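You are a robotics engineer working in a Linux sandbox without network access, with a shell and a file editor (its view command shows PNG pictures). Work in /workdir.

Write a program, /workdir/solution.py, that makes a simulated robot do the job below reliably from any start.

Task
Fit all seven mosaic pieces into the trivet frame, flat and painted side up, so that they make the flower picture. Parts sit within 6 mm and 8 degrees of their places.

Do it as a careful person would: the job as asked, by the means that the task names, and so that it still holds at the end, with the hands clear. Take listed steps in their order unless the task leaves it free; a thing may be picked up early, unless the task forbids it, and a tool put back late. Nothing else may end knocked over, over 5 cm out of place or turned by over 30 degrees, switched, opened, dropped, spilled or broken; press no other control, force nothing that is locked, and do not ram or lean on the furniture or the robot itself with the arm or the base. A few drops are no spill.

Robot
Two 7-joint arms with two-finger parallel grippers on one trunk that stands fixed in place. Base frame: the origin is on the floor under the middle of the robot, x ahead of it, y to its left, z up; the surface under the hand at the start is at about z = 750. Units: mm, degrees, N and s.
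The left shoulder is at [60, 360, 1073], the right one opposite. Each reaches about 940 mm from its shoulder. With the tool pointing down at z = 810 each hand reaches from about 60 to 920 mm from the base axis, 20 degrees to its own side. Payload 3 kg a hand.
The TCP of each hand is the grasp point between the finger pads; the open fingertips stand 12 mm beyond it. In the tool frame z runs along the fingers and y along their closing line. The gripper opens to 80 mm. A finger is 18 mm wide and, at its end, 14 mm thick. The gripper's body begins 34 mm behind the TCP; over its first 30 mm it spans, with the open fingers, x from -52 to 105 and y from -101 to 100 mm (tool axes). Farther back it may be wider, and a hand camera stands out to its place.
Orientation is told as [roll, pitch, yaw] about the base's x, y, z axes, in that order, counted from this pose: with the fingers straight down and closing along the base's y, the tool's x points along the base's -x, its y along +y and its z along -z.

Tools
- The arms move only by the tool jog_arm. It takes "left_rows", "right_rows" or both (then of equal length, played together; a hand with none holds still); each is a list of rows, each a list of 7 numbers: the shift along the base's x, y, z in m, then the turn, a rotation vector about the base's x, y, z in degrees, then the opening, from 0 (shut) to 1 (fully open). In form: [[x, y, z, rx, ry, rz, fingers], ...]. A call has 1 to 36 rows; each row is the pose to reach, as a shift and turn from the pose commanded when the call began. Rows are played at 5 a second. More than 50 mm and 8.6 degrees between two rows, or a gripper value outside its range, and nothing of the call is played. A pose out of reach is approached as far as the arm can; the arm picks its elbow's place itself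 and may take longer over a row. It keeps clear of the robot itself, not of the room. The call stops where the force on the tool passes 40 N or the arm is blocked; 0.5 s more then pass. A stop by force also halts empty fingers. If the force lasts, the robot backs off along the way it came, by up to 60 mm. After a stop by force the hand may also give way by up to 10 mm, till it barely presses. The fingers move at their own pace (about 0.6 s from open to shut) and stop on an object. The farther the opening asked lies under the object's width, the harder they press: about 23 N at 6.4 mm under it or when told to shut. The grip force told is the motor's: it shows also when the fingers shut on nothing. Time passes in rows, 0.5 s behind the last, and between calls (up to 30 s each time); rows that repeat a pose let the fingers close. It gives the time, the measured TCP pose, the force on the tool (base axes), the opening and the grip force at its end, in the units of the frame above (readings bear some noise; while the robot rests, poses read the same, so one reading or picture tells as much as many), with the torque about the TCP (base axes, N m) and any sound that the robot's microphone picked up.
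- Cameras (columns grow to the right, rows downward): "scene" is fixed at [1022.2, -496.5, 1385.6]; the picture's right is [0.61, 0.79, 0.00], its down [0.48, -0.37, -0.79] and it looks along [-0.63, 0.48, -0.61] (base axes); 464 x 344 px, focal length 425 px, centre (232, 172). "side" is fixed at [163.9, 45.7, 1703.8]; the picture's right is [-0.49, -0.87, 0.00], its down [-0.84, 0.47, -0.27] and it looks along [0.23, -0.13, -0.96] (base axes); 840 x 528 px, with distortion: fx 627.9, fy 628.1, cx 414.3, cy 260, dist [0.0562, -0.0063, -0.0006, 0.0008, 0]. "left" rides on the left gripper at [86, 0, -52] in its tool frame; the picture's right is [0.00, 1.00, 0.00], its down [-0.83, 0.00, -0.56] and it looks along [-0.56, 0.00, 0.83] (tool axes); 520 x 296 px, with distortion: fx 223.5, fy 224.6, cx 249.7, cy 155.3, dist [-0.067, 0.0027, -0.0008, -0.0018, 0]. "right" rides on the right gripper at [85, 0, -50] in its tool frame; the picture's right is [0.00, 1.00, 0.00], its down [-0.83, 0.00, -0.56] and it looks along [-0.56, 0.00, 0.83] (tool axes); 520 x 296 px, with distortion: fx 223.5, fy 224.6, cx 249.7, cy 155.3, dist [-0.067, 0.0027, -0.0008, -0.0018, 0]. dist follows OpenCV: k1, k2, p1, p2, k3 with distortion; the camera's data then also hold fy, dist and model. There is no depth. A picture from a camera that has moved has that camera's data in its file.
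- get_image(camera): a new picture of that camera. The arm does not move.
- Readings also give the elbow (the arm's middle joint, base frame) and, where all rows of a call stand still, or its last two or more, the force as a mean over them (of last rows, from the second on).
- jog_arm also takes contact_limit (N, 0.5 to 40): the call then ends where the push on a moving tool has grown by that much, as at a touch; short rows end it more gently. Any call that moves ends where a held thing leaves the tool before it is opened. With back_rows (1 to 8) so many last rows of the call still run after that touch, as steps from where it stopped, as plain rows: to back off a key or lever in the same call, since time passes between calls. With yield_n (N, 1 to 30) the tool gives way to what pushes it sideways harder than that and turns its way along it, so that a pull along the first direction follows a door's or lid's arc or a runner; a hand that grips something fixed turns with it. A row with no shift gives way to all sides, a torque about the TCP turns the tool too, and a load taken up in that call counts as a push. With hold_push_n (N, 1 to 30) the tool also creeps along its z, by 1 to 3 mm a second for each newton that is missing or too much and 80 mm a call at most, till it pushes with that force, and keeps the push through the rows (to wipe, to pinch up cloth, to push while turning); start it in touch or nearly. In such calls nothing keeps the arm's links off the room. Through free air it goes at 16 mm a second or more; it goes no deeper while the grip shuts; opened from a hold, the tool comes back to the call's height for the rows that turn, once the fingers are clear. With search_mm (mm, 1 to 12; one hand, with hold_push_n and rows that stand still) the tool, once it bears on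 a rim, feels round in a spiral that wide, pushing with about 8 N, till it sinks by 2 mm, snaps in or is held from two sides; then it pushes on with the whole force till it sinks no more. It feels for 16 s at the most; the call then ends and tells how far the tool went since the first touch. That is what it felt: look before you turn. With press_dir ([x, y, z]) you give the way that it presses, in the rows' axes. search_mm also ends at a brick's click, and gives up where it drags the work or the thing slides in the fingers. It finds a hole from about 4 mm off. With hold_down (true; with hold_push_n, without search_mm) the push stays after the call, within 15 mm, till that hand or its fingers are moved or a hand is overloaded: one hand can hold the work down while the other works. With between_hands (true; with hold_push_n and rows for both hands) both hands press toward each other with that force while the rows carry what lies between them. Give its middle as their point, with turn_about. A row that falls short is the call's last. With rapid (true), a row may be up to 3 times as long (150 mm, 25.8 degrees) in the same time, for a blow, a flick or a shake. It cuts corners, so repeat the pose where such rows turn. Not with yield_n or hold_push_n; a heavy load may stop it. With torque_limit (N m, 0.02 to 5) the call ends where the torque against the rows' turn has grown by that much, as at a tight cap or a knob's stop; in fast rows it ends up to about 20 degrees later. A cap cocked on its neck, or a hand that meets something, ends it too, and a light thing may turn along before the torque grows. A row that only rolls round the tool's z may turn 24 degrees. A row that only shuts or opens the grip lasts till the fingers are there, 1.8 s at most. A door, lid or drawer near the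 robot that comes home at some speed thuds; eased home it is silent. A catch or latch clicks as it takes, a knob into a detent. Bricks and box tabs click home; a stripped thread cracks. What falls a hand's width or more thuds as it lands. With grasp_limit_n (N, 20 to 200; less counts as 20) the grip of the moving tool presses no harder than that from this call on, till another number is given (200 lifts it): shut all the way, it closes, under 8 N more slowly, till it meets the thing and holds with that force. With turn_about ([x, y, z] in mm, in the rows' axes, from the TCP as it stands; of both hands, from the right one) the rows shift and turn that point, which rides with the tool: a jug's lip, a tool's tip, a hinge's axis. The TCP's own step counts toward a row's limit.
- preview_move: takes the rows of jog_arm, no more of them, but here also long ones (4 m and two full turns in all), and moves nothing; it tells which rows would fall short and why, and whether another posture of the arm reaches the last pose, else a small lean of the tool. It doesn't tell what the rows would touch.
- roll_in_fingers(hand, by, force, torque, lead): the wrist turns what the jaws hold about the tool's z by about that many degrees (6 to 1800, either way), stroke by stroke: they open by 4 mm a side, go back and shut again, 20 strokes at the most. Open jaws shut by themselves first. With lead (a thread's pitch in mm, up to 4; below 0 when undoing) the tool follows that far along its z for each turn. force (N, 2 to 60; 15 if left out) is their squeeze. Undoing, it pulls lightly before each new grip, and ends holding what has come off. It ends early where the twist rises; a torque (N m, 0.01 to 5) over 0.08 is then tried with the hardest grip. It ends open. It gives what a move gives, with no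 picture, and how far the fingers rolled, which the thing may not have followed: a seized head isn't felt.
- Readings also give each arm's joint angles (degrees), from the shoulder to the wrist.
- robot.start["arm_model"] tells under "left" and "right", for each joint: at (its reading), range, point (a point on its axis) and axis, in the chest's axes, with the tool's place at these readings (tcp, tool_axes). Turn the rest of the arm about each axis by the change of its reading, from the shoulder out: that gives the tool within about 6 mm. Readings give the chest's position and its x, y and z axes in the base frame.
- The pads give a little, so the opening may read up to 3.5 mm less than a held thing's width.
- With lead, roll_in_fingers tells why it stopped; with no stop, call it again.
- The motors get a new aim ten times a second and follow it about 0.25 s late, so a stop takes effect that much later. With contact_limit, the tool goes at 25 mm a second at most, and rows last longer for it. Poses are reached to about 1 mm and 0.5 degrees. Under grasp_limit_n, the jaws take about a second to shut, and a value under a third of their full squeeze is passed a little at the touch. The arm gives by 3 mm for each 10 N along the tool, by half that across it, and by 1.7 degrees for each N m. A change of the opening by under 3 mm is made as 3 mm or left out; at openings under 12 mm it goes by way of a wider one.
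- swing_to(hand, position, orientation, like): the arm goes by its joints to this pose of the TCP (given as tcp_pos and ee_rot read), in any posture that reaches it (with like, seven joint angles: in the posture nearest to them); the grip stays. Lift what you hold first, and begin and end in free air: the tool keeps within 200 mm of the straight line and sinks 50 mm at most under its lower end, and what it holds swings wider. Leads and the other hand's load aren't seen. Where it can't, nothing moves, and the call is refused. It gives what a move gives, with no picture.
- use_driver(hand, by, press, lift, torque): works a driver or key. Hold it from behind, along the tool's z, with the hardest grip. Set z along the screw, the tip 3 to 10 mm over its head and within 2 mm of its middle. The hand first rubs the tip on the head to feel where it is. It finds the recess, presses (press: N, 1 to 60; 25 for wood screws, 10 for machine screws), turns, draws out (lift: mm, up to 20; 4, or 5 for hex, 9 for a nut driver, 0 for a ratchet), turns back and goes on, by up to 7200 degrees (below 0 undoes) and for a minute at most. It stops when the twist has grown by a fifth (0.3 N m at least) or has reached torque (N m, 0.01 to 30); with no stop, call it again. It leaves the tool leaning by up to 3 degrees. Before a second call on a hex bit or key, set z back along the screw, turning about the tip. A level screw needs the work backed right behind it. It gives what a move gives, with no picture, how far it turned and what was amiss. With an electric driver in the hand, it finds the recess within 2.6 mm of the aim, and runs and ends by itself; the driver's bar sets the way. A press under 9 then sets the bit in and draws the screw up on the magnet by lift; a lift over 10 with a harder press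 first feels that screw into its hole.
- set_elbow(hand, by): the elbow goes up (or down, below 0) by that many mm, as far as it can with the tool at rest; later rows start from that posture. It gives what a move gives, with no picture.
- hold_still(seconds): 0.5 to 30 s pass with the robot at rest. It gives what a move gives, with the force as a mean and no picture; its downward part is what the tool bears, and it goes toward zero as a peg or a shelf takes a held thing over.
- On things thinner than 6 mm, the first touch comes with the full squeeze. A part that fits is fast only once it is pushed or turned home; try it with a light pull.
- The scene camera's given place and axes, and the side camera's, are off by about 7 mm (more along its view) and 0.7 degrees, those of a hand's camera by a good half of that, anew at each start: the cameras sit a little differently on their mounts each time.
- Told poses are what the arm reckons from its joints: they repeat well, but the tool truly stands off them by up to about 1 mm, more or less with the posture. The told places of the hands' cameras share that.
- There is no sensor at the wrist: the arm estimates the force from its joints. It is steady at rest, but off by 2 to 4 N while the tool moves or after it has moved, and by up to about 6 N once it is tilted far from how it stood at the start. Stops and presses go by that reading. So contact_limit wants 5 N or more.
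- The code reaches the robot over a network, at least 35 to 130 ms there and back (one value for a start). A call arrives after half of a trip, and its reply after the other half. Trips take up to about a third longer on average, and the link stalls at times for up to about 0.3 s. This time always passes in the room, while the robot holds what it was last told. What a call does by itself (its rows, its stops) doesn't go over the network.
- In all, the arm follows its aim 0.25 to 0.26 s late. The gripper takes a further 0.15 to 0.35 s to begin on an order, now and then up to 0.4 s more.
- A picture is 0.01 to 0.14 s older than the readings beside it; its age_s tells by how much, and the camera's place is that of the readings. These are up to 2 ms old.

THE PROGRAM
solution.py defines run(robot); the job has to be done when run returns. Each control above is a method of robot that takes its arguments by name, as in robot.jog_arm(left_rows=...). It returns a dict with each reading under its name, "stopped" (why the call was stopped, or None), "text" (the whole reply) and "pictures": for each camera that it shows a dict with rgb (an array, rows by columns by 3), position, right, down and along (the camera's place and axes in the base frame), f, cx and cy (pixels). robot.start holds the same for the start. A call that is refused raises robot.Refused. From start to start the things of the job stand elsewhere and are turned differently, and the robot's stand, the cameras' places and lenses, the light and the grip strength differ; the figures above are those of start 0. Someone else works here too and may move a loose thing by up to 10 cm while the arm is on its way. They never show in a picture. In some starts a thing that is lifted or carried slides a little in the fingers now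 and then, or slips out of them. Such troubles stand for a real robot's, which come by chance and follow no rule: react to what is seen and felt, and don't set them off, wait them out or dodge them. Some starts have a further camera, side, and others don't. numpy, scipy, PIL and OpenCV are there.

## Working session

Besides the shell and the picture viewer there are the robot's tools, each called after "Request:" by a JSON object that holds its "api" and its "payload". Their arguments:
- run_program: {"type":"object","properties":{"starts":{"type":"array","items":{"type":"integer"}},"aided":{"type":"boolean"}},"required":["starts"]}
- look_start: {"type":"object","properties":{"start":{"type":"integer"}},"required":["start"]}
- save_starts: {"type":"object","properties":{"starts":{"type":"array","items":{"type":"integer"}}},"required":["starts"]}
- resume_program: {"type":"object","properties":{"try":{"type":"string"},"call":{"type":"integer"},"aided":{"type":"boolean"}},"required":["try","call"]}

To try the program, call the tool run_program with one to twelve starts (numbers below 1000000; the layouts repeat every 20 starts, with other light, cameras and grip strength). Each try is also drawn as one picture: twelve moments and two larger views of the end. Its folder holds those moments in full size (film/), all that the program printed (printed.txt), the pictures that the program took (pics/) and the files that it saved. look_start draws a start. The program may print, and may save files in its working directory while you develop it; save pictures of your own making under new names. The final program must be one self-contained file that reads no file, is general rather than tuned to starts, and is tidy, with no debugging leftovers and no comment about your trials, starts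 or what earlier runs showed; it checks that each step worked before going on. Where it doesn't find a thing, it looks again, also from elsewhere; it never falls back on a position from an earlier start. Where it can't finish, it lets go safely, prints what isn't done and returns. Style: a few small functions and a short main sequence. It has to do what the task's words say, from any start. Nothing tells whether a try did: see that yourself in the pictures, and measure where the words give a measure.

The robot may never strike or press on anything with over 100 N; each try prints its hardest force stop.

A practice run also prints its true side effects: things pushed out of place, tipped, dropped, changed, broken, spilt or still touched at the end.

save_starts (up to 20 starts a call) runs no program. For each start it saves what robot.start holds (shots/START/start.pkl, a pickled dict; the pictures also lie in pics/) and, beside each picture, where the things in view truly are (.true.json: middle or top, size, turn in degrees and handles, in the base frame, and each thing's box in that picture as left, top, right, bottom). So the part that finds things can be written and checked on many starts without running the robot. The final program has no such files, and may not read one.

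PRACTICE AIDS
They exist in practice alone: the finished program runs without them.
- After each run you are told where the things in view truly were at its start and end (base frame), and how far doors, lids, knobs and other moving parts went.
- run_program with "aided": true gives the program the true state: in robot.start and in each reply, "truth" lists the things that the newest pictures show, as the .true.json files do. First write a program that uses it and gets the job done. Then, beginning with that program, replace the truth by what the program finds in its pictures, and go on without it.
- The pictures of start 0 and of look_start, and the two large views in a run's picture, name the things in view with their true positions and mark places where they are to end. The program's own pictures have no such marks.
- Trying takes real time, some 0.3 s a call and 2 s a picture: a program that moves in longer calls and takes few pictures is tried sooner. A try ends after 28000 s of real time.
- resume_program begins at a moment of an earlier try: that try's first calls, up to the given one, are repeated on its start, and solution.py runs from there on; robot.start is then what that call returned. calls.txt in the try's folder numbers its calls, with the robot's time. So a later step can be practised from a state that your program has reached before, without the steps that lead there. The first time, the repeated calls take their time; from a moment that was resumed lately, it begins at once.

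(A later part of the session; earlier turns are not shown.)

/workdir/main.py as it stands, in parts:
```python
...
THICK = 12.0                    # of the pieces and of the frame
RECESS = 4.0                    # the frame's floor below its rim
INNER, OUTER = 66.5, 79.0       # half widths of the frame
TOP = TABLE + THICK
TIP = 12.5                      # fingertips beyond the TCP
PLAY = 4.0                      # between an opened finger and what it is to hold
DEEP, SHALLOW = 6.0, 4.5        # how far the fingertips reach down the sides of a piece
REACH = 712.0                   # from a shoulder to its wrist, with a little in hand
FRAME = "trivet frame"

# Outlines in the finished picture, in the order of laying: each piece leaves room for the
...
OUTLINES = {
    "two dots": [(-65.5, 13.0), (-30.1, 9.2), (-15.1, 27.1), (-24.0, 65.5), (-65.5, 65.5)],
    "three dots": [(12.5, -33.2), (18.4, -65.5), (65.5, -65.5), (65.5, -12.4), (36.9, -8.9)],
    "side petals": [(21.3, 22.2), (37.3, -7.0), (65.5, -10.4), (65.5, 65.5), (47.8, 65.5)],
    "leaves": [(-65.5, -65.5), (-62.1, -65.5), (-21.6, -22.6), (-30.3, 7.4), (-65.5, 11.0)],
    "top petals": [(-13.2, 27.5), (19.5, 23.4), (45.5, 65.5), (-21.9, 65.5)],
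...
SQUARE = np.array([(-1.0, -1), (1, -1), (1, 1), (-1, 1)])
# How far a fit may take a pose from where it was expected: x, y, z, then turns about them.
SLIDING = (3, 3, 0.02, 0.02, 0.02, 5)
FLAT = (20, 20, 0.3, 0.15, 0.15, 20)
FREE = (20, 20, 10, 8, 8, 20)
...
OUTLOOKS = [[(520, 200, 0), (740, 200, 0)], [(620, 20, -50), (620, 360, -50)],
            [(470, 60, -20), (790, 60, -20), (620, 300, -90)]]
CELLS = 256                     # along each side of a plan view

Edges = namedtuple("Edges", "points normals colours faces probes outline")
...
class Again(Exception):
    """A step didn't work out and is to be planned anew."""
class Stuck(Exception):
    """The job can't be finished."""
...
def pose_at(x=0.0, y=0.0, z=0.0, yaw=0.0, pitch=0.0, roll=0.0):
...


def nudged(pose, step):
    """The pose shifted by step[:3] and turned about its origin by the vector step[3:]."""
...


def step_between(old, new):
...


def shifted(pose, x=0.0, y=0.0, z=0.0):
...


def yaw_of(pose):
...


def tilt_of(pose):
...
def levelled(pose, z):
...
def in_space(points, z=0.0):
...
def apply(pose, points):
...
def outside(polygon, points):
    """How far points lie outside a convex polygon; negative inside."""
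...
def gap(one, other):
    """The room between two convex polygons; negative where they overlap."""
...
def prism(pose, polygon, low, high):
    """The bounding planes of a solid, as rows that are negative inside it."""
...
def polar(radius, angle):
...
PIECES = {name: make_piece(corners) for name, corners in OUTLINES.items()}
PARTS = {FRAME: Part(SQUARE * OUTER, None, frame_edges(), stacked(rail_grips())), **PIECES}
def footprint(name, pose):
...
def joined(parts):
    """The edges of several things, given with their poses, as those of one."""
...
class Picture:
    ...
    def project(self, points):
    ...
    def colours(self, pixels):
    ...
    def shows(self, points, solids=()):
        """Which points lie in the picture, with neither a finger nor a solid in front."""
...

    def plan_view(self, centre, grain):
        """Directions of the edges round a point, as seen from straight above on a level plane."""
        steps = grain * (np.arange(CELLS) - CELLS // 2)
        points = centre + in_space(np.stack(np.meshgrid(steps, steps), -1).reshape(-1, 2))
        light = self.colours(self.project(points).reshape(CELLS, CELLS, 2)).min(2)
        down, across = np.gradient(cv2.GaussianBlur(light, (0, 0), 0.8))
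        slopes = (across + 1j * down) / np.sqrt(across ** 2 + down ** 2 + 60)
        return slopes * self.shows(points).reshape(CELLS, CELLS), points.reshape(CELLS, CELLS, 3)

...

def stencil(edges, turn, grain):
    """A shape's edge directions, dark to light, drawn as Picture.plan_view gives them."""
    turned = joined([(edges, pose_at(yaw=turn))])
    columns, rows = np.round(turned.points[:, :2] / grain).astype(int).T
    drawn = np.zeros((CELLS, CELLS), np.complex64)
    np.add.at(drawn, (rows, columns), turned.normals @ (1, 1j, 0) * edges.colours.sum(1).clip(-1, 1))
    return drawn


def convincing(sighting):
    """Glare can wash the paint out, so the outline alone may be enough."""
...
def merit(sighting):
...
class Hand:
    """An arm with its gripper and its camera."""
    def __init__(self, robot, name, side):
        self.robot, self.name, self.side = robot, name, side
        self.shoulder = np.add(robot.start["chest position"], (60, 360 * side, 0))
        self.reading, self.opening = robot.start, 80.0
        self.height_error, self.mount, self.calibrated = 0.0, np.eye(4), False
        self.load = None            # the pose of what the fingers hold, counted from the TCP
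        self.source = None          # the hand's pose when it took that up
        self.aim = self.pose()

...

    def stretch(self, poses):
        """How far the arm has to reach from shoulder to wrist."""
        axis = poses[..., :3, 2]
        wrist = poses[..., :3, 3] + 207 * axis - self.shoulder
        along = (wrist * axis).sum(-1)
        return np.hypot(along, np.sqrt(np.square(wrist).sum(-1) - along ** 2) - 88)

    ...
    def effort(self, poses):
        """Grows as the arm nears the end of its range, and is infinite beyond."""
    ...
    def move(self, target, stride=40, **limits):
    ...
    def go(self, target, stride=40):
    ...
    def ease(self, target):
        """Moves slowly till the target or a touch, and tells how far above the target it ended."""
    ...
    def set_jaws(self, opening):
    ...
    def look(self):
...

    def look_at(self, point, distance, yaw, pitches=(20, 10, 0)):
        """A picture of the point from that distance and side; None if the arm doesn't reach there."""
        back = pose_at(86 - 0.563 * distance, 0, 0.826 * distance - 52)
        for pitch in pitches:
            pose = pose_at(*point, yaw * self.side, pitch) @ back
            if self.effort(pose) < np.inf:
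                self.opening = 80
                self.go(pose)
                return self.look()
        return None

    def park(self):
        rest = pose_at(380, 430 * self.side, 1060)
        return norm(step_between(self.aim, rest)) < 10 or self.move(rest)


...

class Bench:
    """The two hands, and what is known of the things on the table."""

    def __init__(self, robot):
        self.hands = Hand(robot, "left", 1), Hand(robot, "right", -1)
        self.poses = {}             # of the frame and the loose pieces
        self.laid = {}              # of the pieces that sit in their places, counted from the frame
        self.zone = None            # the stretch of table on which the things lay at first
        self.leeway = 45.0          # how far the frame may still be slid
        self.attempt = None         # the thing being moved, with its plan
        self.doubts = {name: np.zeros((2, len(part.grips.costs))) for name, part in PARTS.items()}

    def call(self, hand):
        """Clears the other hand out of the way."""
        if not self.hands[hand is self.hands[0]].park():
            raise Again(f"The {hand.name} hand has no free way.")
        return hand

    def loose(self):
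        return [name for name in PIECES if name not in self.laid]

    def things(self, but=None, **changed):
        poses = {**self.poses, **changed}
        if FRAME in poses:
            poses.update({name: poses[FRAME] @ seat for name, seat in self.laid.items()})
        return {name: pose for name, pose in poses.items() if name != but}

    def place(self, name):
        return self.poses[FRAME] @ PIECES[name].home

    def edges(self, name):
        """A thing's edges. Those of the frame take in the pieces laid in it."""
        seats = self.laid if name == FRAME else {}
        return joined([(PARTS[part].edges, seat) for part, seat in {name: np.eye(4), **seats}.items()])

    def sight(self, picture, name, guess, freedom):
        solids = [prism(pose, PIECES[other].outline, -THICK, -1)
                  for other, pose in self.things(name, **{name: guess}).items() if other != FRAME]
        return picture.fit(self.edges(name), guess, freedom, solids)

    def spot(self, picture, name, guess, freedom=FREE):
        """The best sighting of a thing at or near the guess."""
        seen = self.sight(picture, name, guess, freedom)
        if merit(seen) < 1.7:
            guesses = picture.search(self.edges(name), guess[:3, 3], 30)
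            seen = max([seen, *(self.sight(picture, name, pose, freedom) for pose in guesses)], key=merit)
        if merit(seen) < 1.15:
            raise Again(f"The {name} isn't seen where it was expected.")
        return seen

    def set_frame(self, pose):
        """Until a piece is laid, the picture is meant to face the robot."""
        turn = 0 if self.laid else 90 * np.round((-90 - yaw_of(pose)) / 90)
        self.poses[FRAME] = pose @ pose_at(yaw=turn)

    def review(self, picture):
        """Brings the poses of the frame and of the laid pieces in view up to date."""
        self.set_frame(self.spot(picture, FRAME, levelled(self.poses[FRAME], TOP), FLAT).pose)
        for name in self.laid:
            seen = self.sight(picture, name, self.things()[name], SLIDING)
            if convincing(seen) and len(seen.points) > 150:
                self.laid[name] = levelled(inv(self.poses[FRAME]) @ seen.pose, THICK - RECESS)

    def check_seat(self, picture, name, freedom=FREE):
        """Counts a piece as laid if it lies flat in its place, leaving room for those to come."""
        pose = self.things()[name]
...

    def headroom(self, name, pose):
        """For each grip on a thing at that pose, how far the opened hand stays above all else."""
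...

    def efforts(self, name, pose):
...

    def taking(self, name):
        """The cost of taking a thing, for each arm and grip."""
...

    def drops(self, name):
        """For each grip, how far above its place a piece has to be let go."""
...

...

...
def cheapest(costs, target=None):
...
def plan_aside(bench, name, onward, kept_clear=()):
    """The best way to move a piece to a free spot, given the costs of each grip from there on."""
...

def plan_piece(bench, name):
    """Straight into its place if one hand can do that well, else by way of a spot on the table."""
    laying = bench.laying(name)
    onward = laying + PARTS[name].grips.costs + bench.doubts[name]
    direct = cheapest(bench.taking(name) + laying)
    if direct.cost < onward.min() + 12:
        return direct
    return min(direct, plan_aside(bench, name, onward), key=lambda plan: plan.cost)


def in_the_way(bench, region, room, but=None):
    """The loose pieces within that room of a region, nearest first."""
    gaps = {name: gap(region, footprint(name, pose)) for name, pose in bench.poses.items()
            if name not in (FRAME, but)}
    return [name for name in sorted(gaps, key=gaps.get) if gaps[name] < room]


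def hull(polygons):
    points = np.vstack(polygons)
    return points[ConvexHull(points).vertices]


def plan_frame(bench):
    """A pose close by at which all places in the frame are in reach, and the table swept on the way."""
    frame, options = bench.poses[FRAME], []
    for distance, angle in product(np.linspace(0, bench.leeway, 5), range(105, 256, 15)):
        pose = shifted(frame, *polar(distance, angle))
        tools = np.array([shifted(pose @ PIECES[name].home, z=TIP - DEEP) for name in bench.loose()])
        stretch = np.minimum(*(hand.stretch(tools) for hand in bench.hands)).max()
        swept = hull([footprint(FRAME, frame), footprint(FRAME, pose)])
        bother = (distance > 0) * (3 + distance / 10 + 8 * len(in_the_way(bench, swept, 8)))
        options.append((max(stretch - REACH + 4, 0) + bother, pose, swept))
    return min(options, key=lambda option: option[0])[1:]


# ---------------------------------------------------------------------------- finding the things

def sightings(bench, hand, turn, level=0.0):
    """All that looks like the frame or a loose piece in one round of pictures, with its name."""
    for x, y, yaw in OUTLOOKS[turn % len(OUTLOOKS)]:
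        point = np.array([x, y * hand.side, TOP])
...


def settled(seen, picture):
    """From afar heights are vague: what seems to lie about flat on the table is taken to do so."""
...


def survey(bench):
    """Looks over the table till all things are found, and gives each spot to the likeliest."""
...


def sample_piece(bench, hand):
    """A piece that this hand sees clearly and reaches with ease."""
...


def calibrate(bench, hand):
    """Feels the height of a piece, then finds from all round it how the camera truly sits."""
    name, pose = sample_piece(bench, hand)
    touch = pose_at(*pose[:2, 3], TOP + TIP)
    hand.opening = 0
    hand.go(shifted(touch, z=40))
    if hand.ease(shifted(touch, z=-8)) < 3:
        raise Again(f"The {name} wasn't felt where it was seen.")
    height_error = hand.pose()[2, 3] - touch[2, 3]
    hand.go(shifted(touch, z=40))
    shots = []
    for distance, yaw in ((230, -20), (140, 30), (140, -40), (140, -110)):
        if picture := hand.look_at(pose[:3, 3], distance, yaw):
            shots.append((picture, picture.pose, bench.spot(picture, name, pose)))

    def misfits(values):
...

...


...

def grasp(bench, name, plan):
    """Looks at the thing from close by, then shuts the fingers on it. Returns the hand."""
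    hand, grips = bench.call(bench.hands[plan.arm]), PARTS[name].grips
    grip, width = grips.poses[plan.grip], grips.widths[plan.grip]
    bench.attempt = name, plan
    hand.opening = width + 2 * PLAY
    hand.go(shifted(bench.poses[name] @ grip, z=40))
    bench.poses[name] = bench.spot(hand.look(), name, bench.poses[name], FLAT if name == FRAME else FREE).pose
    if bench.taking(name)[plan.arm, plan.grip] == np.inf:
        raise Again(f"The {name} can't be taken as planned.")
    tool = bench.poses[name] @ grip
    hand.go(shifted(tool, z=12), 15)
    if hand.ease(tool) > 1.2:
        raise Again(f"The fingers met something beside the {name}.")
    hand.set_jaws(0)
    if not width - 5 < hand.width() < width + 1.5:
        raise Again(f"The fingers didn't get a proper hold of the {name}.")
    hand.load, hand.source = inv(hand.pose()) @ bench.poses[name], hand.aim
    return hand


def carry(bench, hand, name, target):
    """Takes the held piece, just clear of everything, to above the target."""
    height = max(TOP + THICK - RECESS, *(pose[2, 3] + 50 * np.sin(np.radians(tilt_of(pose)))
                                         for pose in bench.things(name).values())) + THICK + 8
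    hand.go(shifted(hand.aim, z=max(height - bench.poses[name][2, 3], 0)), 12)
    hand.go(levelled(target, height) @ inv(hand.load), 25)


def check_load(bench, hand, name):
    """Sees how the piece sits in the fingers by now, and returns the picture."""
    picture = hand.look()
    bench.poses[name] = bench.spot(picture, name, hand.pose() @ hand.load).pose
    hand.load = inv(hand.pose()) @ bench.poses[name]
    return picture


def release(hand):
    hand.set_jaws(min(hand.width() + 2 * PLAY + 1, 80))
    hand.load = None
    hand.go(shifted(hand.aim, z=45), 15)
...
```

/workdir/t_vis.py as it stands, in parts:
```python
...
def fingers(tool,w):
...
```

```bash
cd /workdir; cat > edit1.py <<'EOF'
s = open('main_v2.py').read()
def rep(a, b):
    global s
    assert s.count(a) == 1, (s.count(a), a)
    s = s.replace(a, b)
def between(a, b, new):
    global s
    i, j = s.index(a), s.index(b)
    assert i < j
    s = s[:i] + new + s[j:]

rep('''SLIDING = (3, 3, 0.02, 0.02, 0.02, 5)
''', '''SHIFTING = (2, 2, 0.02, 0.02, 0.02, 0.03)
''')
rep('''CELLS = 256                     # along each side of a plan view
''', '''# The ways a fallen piece may lie, as its height over the table, its bearing and its tilt.
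LEANS = [(0, 0, 0), (10, 0, 0), (20, 0, 0), *product([10], range(0, 360, 60), (17, 32))]
CELLS = 256                     # along each side of a plan view
''')

between('    def plan_view(self', 'def stencil(', '''    def fit_rim(self, frame, solids):
        """Draws the frame onto the outer edge of its rim; also tells how clearly that edge shows."""
        across, shifts = np.linspace(-10, 10, 101), np.linspace(-6, 6, 61)
        strip = in_space(np.stack(np.meshgrid(across, np.linspace(-9, 9, 13)), -1).reshape(-1, 2))
        steps = np.stack(np.meshgrid(shifts, shifts, shifts[::2] / 3), -1).reshape(-1, 3)
        votes = np.zeros((4, len(steps)))
        for side, along in product(range(4), range(-50, 51, 20)):
            points = apply(frame @ pose_at(yaw=90 * side) @ pose_at(OUTER, along), strip)
            if self.shows(points[50::101] + (0, 0, 0.5), solids).all():
                slope = np.gradient(self.colours(self.project(points).reshape(13, 101, 2)).mean(0), axis=0)
                sharpness = np.sqrt(norm(4 * slope - 3 * slope.mean(1, keepdims=True), axis=1))
                moves = steps @ (*polar(1, 90 * side), -np.radians(along))
                votes[side] += np.interp(moves, across, sharpness - np.median(sharpness))
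        best = votes.sum(0).argmax()
        x, y, yaw = steps[best]
        return frame @ pose_at(x, y, 0, yaw), votes[:, best]

    def plan_view(self, plane, grain):
        """Directions of the edges on a plane, as seen from straight above it."""
        steps = grain * (np.arange(CELLS) - CELLS // 2)
        grid = np.stack(np.meshgrid(steps, steps), -1)
        points = apply(plane, in_space(grid.reshape(-1, 2)))
        light = self.colours(self.project(points).reshape(grid.shape)).min(2)
        down, across = np.gradient(cv2.GaussianBlur(light, (0, 0), 0.8))
        slopes = (across + 1j * down) / np.sqrt(across ** 2 + down ** 2 + 60)
        return slopes * self.shows(points).reshape(CELLS, CELLS), grid

    def search(self, edges, plane, radius):
        """The few poses on a plane, and near its origin, that suit the picture best."""
        grain = np.clip(norm((self.pose - plane)[:3, 3]) / 130, 1.2, 2.2)
        view, grid = self.plan_view(plane @ pose_at(z=edges.points[:, 2].mean()), grain)
        spectrum, turns = fft.fft2(view.astype(np.complex64)), range(0, 360, 6)
        scores = np.array([fft.ifft2(spectrum * fft.fft2(stencil(edges, turn, grain)).conj()).real
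                           for turn in turns])
        best = scores.max(0) * (norm(grid, axis=2) < radius)
        for _ in range(4):
            cell = np.unravel_index(best.argmax(), best.shape)
            yield plane @ pose_at(*grid[cell], 0, turns[scores[:, cell[0], cell[1]].argmax()])
            best[norm(grid - grid[cell], axis=2) < 8] = 0


''')

rep('''        self.load = None            # the pose of what the fingers hold, counted from the TCP
        self.source = None          # the hand's pose when it took that up
''', '''        self.held = None            # the name of what the fingers hold
        self.load = None            # its pose, counted from the TCP
        self.source = None          # the hand's pose when it took that up
''')
rep('''    def stretch(self, poses):''', '''    def holds_piece(self):
        return self.held in PIECES and self.width() > 25

    def stretch(self, poses):''')
between('    def look_at(self', '    def park(self', '''    def glances(self):
        """A picture from where the hand is, then others from either side, out of any glare."""
        start = self.aim
        yield self.look()
        for turn in (60, -60):
            pose = nudged(start, np.array([0, 0, 0, 0, 0, turn]))
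            if self.effort(pose) < np.inf:
                self.go(pose)
                yield self.look()

    def look_at(self, point, distance, yaw, pitches=(20, 10, 0)):
        """A picture of the point from that distance and side; None if the arm doesn't reach there."""
        back = pose_at(86 - 0.563 * distance, 0, 0.826 * distance - 52)
        for pitch in pitches:
            pose = pose_at(*point, yaw * self.side, pitch) @ back
            if self.effort(pose) < np.inf:
                self.opening = 80
                self.go(pose)
                return self.look()
        return None

    def touch(self, point):
        """Brings the shut fingertips down on a piece, and tells how far above the point they met it."""
        pose = shifted(pose_at(*point), z=TIP)
        self.opening = 0
        self.go(shifted(pose, z=40))
        height = self.ease(shifted(pose, z=-8)) - 8
        if not -5 < height < 15:
            raise Again(f"The {self.name} hand didn't feel a piece where it was seen.")
        return height

''')

between('class Bench:', '    def headroom(self', '''class Bench:
    """The two hands, and what is known of the things on the table."""

    def __init__(self, robot):
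        self.hands = Hand(robot, "left", 1), Hand(robot, "right", -1)
        self.poses = {}             # of the frame and the loose pieces
        self.laid = {}              # of the pieces that sit in their places, counted from the frame
        self.facing = -90.0         # the frame's yaw; to begin with, the picture faces the robot
        self.origin = None          # where the frame stood at first
        self.zone = None            # the stretch of table on which the things lay at first
        self.attempt = None         # the thing being moved, with its plan
        self.doubts = {name: np.zeros((2, len(part.grips.costs))) for name, part in PARTS.items()}

    def call(self, hand):
        """Clears the other hand out of the way."""
        if not self.hands[hand is self.hands[0]].park():
            raise Again(f"The {hand.name} hand has no free way.")
        return hand

    def views(self, point, distance, pitches):
        """Pictures of a point from side after side, beginning with the hand that is at work."""
        for hand in sorted(self.hands, key=lambda hand: hand.aim[2, 3]):
            now = yaw_of(hand.aim) * hand.side
            for yaw in sorted((45, 0, -45, -90, -135), key=lambda yaw: abs((yaw - now + 180) % 360 - 180)):
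                if picture := self.call(hand).look_at(point, distance, yaw, pitches):
                    yield picture

    def loose(self):
        return [name for name in PIECES if name not in self.laid]

    def strays(self):
        """The loose pieces that don't lie flat on the bare table, the highest first."""
        frame = footprint(FRAME, self.poses[FRAME])
        heights = {name: pose[2, 3] for name, pose in self.poses.items() if name != FRAME
                   and (pose[2, 3] > TOP + 3 or tilt_of(pose) > 5 or gap(frame, footprint(name, pose)) < -8)}
        return sorted(heights, key=heights.get, reverse=True)

    def things(self, but=None, **changed):
        poses = {**self.poses, **changed}
        if FRAME in poses:
            poses.update({name: poses[FRAME] @ seat for name, seat in self.laid.items()})
        return {name: pose for name, pose in poses.items() if name != but}

    def place(self, name):
        return self.poses[FRAME] @ PIECES[name].home

    def set_frame(self, pose):
        """All sides of the frame look alike, so the one that is nearest to facing as before is kept."""
        self.poses[FRAME] = levelled(pose, TOP) @ pose_at(yaw=90 * np.round((self.facing - yaw_of(pose)) / 90))
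        self.facing = yaw_of(self.poses[FRAME])

    def note(self, name, pose):
        """Counts a piece as laid if it lies flat in its place, leaving room for those to come."""
        seat = inv(self.poses[FRAME]) @ pose
        error = np.abs(step_between(PIECES[name].home, seat))
        roomy = all(gap(footprint(name, seat), footprint(other, PIECES[other].home)) > 0.3
                    for other in self.loose() if other != name)
        self.forget(name)
        if roomy and norm(error[:2]) < 4 and error[5] < 5 and error[2] < 1.6 and tilt_of(seat) < 2.5:
            self.laid[name] = levelled(seat, THICK - RECESS)
        else:
            self.poses[name] = pose

    def forget(self, name):
        self.poses.pop(name, None)
        self.laid.pop(name, None)

    def lose(self, name):
        self.forget(name)
        raise Again(f"The {name} isn't seen where it was expected.")

    def edges(self, name):
        """A thing's edges. Those of the frame take in the pieces laid in it."""
        seats = self.laid if name == FRAME else {}
        return joined([(PARTS[part].edges, seat) for part, seat in {name: np.eye(4), **seats}.items()])

    def solids(self, name, pose):
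        """What may hide a thing at that pose."""
        return [prism(there, PIECES[other].outline, -THICK, -1)
                for other, there in self.things(name, **{name: pose}).items() if other != FRAME]

    def spot(self, picture, name, guess, freedom=FREE, radius=30, leans=()):
        """The best sighting of a thing near the guess, or lying there in one of these ways; else None."""
        def fit(start):
            return picture.fit(self.edges(name), start, freedom, self.solids(name, start))
        seen = fit(guess)
        for plane in [guess, *(pose_at(*guess[:2, 3], TOP + z, yaw, tilt) for z, yaw, tilt in leans)]:
            if merit(seen) < 1.7:
                seen = max([seen, *map(fit, picture.search(self.edges(name), plane, radius))], key=merit)
        return seen if merit(seen) > 1.15 else None

    def locate(self, name, pictures):
        """Takes a loose piece's pose from the first picture that shows it."""
        for picture in pictures:
            if seen := self.spot(picture, name, self.poses[name]):
                self.poses[name] = seen.pose
                return
        self.lose(name)

    def gaps(self, name, pose):
        """The room between a piece at that pose and each other piece and rail."""
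        rail = in_space(SQUARE * ((OUTER - INNER) / 2, OUTER) + ((OUTER + INNER) / 2, 0))
        others = [apply(self.poses[FRAME] @ pose_at(yaw=turn), rail)[:, :2] for turn in range(0, 360, 90)]
        others += [footprint(other, there) for other, there in self.things(name).items() if other != FRAME]
        return np.array([gap(footprint(name, pose), other) for other in others])

''')

between('def plan_piece(', 'def hull(', '''def plan_piece(bench, name):
    """Straight into its place if one hand can do that well, else by way of a spot on the table."""
    laying = bench.laying(name)
    onward = laying + PARTS[name].grips.costs + bench.doubts[name]
    direct = cheapest(bench.taking(name) + laying)
    if direct.cost < onward.min() + 12:
        return direct
    return min(direct, plan_aside(bench, name, onward), key=lambda plan: plan.cost)


def plan_slide(bench, name):
    """Where to slide a piece that fingers can't get round: into its place, or out into the open."""
    pose, options = bench.poses[name], []
    if norm((pose - bench.place(name))[:2, 3]) < 10:
        return snug(bench, name)
    least = np.minimum(bench.gaps(name, pose), 1) - 0.5
    for angle, distances in product(range(0, 360, 15), [range(3, 70, 3)]):
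        for distance in distances:
            target = shifted(pose, *polar(distance, angle))
            gaps = bench.gaps(name, target)
            if (gaps < least).any() or outside(bench.zone, target[:3, 3]) > -10:
                break
            options.append((np.exp(-gaps / 10).sum() + distance / 300, target))
    if not options:
        raise Stuck(f"The {name} can't be taken or slid.")
    return min(options, key=lambda option: option[0])[1]


def entry(bench, name):
    """The pose near its place at which a piece keeps well off the walls and its neighbours."""
    def pose(step):
        return bench.place(name) @ pose_at(*step[:2], 0, step[2])

    def risks(step):
        return np.r_[np.exp(-bench.gaps(name, pose(step)) / 2), step * (0.1, 0.1, 0.3)]
    return pose(least_squares(risks, np.zeros(3), bounds=(-2.5, 2.5)).x)


def snug(bench, name):
    """Its place, but right against the walls that a piece borders on."""
    walls = np.trunc(np.divide(OUTLINES[name], 65)).sum(0).clip(-1, 1)
    return bench.place(name) @ pose_at(*1.2 * walls)


def in_the_way(bench, region):
    return [name for name, pose in bench.poses.items() if name != FRAME and gap(region, footprint(name, pose)) < 8]


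''')

between('def plan_frame(', '# ---------------------------------------------------------------------------- finding', '''def plan_frame(bench):
    """A pose close by at which all places in the frame are in reach, and the table swept on the way."""
    frame, options = bench.poses[FRAME], []
    points = [bench.origin + polar(*way) for way in product(np.linspace(0, LEEWAY, 5), range(105, 256, 15))]
    for point in [frame[:2, 3], *points]:
        pose, way = pose_at(*point, TOP, yaw_of(frame)), norm(point - frame[:2, 3])
        tools = np.array([shifted(pose @ PIECES[name].home, z=TIP - DEEP) for name in bench.loose()])
        stretch = np.minimum(*(hand.stretch(tools) for hand in bench.hands)).max()
        swept = hull([footprint(FRAME, frame), footprint(FRAME, pose)])
        bother = (way > 0) * (3 + way / 10 + 8 * len(in_the_way(bench, swept)))
        options.append((max(stretch - REACH + 4, 0) + bother, pose, swept))
    return min(options, key=lambda option: option[0])[1:]


''')
rep('''FRAME = "trivet frame"
''', '''LEEWAY = 43.0                   # how far the frame may be slid from where it stood
FRAME = "trivet frame"
''')

between('def sightings(', 'def settled(', '''def sightings(bench, hand, turn):
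    """All that looks like the frame or a loose piece in one round of pictures, with its name."""
    for x, y, yaw in OUTLOOKS[turn % len(OUTLOOKS)]:
        middle = pose_at(x, y * hand.side, TOP)
        if picture := bench.call(hand).look_at(middle[:3, 3], 290, yaw):
            seen = bench.spot(picture, FRAME, middle, FLAT, 240)
            if convincing(seen) and len(seen.points) > 200:
                yield FRAME, seen
            for name in bench.loose():
                leans = LEANS if turn >= len(OUTLOOKS) and name not in bench.poses else ()
                if convincing(seen := bench.spot(picture, name, middle, FREE, 240, leans)):
                    yield name, settled(seen, picture)


''')

between('def survey(', 'def sample_piece(', '''def adopt(bench, found):
    """Gives each thing its best sighting. A faint one counts only on a free spot of the table."""
    for name in PARTS:
        for seen in sorted((seen for what, seen in found if what == name), key=merit, reverse=True):
            rivals = [other for what, other in found if what not in (name, FRAME) and merit(other) > merit(seen)]
            taken = [other.pose for other in rivals] + [bench.things().get(other) for other in bench.laid]
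            free = all(norm((seen.pose - pose)[:3, 3]) > 22 for pose in taken if pose is not None)
            if name == FRAME:
                bench.set_frame(seen.pose)
            elif seen.score > 0.85 or (free and seen.pose[2, 3] == TOP):
                bench.poses[name] = seen.pose
            else:
                continue
            break


def survey(bench):
    """Looks over the table till all things are accounted for. What isn't seen stays where it was."""
    found, known = [], bench.poses
    for turn in range(2 * len(OUTLOOKS)):
        for hand in bench.hands:
            found += sightings(bench, hand, turn)
        bench.poses = dict(known)
        adopt(bench, found)
        if FRAME not in bench.poses and turn >= len(OUTLOOKS) - 1:
            bench.laid = {}
        missing = [name for name in [FRAME, *bench.loose()] if name not in bench.poses]
        if not missing:
            break
    if FRAME in missing or set(bench.loose()[:1]) & set(missing):
        raise Stuck("Not found: " + ", ".join(missing) + ".")
    if bench.zone is None:
        bench.origin = bench.poses[FRAME][:2, 3]
        bench.zone = hull([footprint(name, pose) for name, pose in bench.poses.items()])


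def examine(bench, name):
    """Makes out how a piece has come to lie, from close by and aslant."""
    guess, best = bench.things()[name], None
    for picture in islice(bench.views(guess[:3, 3], 150, (0,)), 4):
        best = max(best, bench.spot(picture, name, guess, FREE, 70, LEANS), key=merit)
        if merit(best) > 1.7:
            break
    if not convincing(best):
        bench.lose(name)
    bench.note(name, best.pose)


def inspect(bench):
    """Measures from above how the frame stands and how each laid piece sits in it."""
    for picture in islice(bench.views(bench.poses[FRAME][:3, 3], 175, (28, 20)), 3):
        seen = bench.spot(picture, FRAME, bench.poses[FRAME], FLAT)
        guess = levelled(seen.pose if seen else bench.poses[FRAME], TOP)
        frame, clarity = picture.fit_rim(guess, bench.solids(FRAME, guess))
        if seen or clarity.min() > 2:
            break
    else:
        bench.lose(FRAME)
    bench.set_frame(frame)
    for name in list(bench.laid):
        if convincing(seen := bench.spot(picture, name, bench.things()[name], FLAT, 5)):
            bench.note(name, seen.pose)
        elif not bench.strays():
            examine(bench, name)


''')

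rep('''    touch = pose_at(*pose[:2, 3], TOP + TIP)
    hand.opening = 0
    hand.go(shifted(touch, z=40))
    if hand.ease(shifted(touch, z=-8)) < 3:
        raise Again(f"The {name} wasn't felt where it was seen.")
    height_error = hand.pose()[2, 3] - touch[2, 3]
    hand.go(shifted(touch, z=40))
    shots = []
    for distance, yaw in ((230, -20), (140, 30), (140, -40), (140, -110)):
        if picture := hand.look_at(pose[:3, 3], distance, yaw):
            shots.append((picture, picture.pose, bench.spot(picture, name, pose)))
''', '''    height_error, shots = hand.touch(pose[:3, 3]), []
    hand.go(shifted(hand.aim, z=40))
    for distance, yaw in ((230, -20), (140, 30), (140, -40), (140, -110)):
        picture = hand.look_at(pose[:3, 3], distance, yaw)
        if picture and (seen := bench.spot(picture, name, pose)):
            shots.append((picture, picture.pose, seen))
''')

s = s[:s.index('def grasp(')] + '''def grasp(bench, name, plan):
    """Shuts the fingers on a thing, after a close look if it is a piece. Returns the hand."""
    hand, grips = bench.call(bench.hands[plan.arm]), PARTS[name].grips
    grip, width = grips.poses[plan.grip], grips.widths[plan.grip]
    bench.attempt = name, plan
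    hand.opening = width + 2 * PLAY
    hand.go(shifted(bench.poses[name] @ grip, z=40))
    if name != FRAME:
        bench.locate(name, hand.glances())
    if bench.taking(name)[plan.arm, plan.grip] == np.inf:
        raise Again(f"The {name} can't be taken as planned.")
    hand.go(bench.poses[name] @ pose_at(z=12) @ grip, 15)
    if hand.ease(bench.poses[name] @ grip) > 1.2:
        raise Again(f"The fingers met something beside the {name}.")
    hand.set_jaws(0)
    if not width - 5 < hand.width() < width + 1.5:
        raise Again(f"The fingers didn't get a proper hold of the {name}.")
    hand.held, hand.load, hand.source = name, inv(hand.pose()) @ bench.poses[name], hand.aim
    return hand


def carry(bench, hand, target):
    """Takes the held piece, just clear of everything, to above the target."""
    def overhang(pose):
        return 50 * np.sin(np.radians(tilt_of(pose)))
    pose, others = hand.pose() @ hand.load, bench.things(hand.held).values()
    height = max(TOP + THICK - RECESS, *(other[2, 3] + overhang(other) for other in others)) + THICK + 8
    hand.go(shifted(hand.aim, z=max(height + overhang(pose) - pose[2, 3], 0)), 12)
    hand.go(levelled(target, height) @ inv(hand.load), 25)


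def check_load(bench, hand):
    """Sees how the piece sits in the fingers by now, and returns the picture."""
    for picture in hand.glances() if hand.holds_piece() else []:
        if seen := bench.spot(picture, hand.held, hand.pose() @ hand.load):
            bench.poses[hand.held], hand.load = seen.pose, inv(hand.pose()) @ seen.pose
            return picture
    raise Again(f"The {hand.held} isn't seen in the fingers.")


def release(bench, hand):
    if hand.held:
        bench.poses[hand.held], hand.held = hand.pose() @ hand.load, None
    hand.set_jaws(min(hand.width() + 2 * PLAY + 1, 80))
    hand.move(shifted(hand.aim, z=45), 15)


def set_down(bench, name, plan):
    """Moves a piece to a free spot on the table."""
    hand = grasp(bench, name, plan)
    carry(bench, hand, plan.target)
    check_load(bench, hand)
    if hand.ease(shifted(plan.target, z=-1) @ inv(hand.load)) > 4:
        raise Again(f"The {name} came down on something.")
    release(bench, hand)
    bench.locate(name, hand.glances())


def follow_mosaic(bench, picture):
    """Places the frame by the laid pieces, as this hand sees them."""
    if bench.laid:
        edges = joined([(PIECES[name].edges, seat) for name, seat in bench.laid.items()])
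        seen = picture.fit(edges, bench.poses[FRAME], SHIFTING, bench.solids(FRAME, bench.poses[FRAME]))
        if convincing(seen) and len(seen.points) > 150:
            bench.set_frame(seen.pose)


def lay(bench, name, plan):
    """Lowers a piece into its place, eases it against the walls and lets go."""
    hand, drop = grasp(bench, name, plan), bench.drops(name)[plan.grip]
    for _ in range(2):
        carry(bench, hand, bench.place(name))
        follow_mosaic(bench, check_load(bench, hand))
        way_in, unheld = entry(bench, name), inv(hand.load)
        hand.go(shifted(way_in, z=THICK + 3) @ unheld, 5)
        if hand.ease(shifted(way_in, z=max(drop, 1.5)) @ unheld) < 1.5:
            break
    else:
        raise Again(f"The {name} doesn't go in.")
    if drop < 2.5:
        hand.ease(shifted(snug(bench, name), z=max(drop, 1.5)) @ unheld)
        hand.ease(shifted(snug(bench, name), z=drop or -0.7) @ unheld)
    release(bench, hand)


def slide(bench, name, target):
    """Presses lightly on a piece with the fingertips and draws it to the target."""
    point = bench.poses[name][:3, 3]
    hand = bench.call(min(bench.hands, key=lambda hand: hand.effort(shifted(pose_at(*point), z=TIP))))
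    hand.touch(point)
    hand.move(shifted(hand.aim, *target[:2, 3] - point[:2]), 2, hold_push_n=6)
    bench.poses[name] = shifted(bench.poses[name], *hand.aim[:2, 3] - point[:2])
    hand.move(shifted(hand.aim, z=45))
    examine(bench, name)


def draw_frame_near(bench):
    """Slides the frame a little closer, should some place in it be out of reach."""
    target, swept = plan_frame(bench)
    if np.allclose(target, bench.poses[FRAME]):
        return
    for name in in_the_way(bench, swept):
        plan = plan_aside(bench, name, 0, [swept])
        if plan.cost == np.inf:
            return
        set_down(bench, name, plan)
    plan = cheapest(bench.taking(FRAME) + bench.efforts(FRAME, target))
    if plan.cost < np.inf:
        inspect(bench)
        hand = grasp(bench, FRAME, plan)
        hand.go(shifted(hand.aim, *(target - bench.poses[FRAME])[:2, 3]), 5)
        release(bench, hand)
        inspect(bench)


def advance(bench):
    """Clears away a stray piece, or else brings the next piece into its place or nearer to it."""
    strays = bench.strays()
    if not strays:
        draw_frame_near(bench)
    name, bench.attempt = [*strays, *bench.loose()][0], None
    if name not in bench.poses:
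        raise Again(f"The {name} has yet to be found.")
    due = name == bench.loose()[0] and len(strays) < 2
    plan = plan_piece(bench, name) if due else plan_aside(bench, name, 0)
    if plan.cost == np.inf:
        slide(bench, name, plan_slide(bench, name))
    elif plan.target is None:
        lay(bench, name, plan)
    else:
        set_down(bench, name, plan)


def let_go(bench):
    """Puts back a piece that a hand still holds, and lifts both hands clear."""
    for hand in bench.hands:
        if hand.held or hand.aim[2, 3] < TOP + 45:
            hand.set_jaws(hand.opening)
            if hand.holds_piece():
                hand.move(shifted(hand.aim, z=max(hand.source[2, 3] + 30 - hand.aim[2, 3], 0)), 12)
                hand.move(shifted(hand.source, z=30), 25)
                hand.ease(shifted(hand.source, z=-4))
            release(bench, hand)


def doubt(bench):
    """Makes grips like the one that has just failed a little dearer."""
    if bench.attempt:
        (name, plan), bench.attempt = bench.attempt, None
        turns = PARTS[name].grips.poses[:, :3, :3]
        bench.doubts[name][plan.arm] += 5 * np.isclose(turns, turns[plan.grip]).all((1, 2))


def assemble(bench):
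    for hand in bench.hands:
        if not hand.calibrated:
            calibrate(bench, hand)
    survey(bench)
    for _ in range(5 * len(PIECES)):
        for name in bench.strays():
            examine(bench, name)
        inspect(bench)
        if not bench.loose():
            return
        advance(bench)
    raise Stuck("Some pieces can't be brought to sit right.")


def run(robot):
    bench = Bench(robot)
    for _ in range(20):
        try:
            assemble(bench)
            break
        except Again as trouble:
            print(trouble)
            doubt(bench)
        except (Stuck, robot.Refused) as trouble:
            print(trouble)
            break
        finally:
            let_go(bench)
    for hand in bench.hands:
        hand.park()
    print("Not laid: " + ", ".join(bench.loose()) + "." if bench.loose() else "The mosaic is complete.")
'''
open('main.py', 'w').write(s)
EOF
python edit1.py && python -c "import main" && wc -l main.py; cat runs/015_start13/calls.txt | tail -3
```

```text
1103 main.py
820 1822.2 s jog_arm
821 1824.1 s jog_arm
822 1827.1 s jog_arm
```

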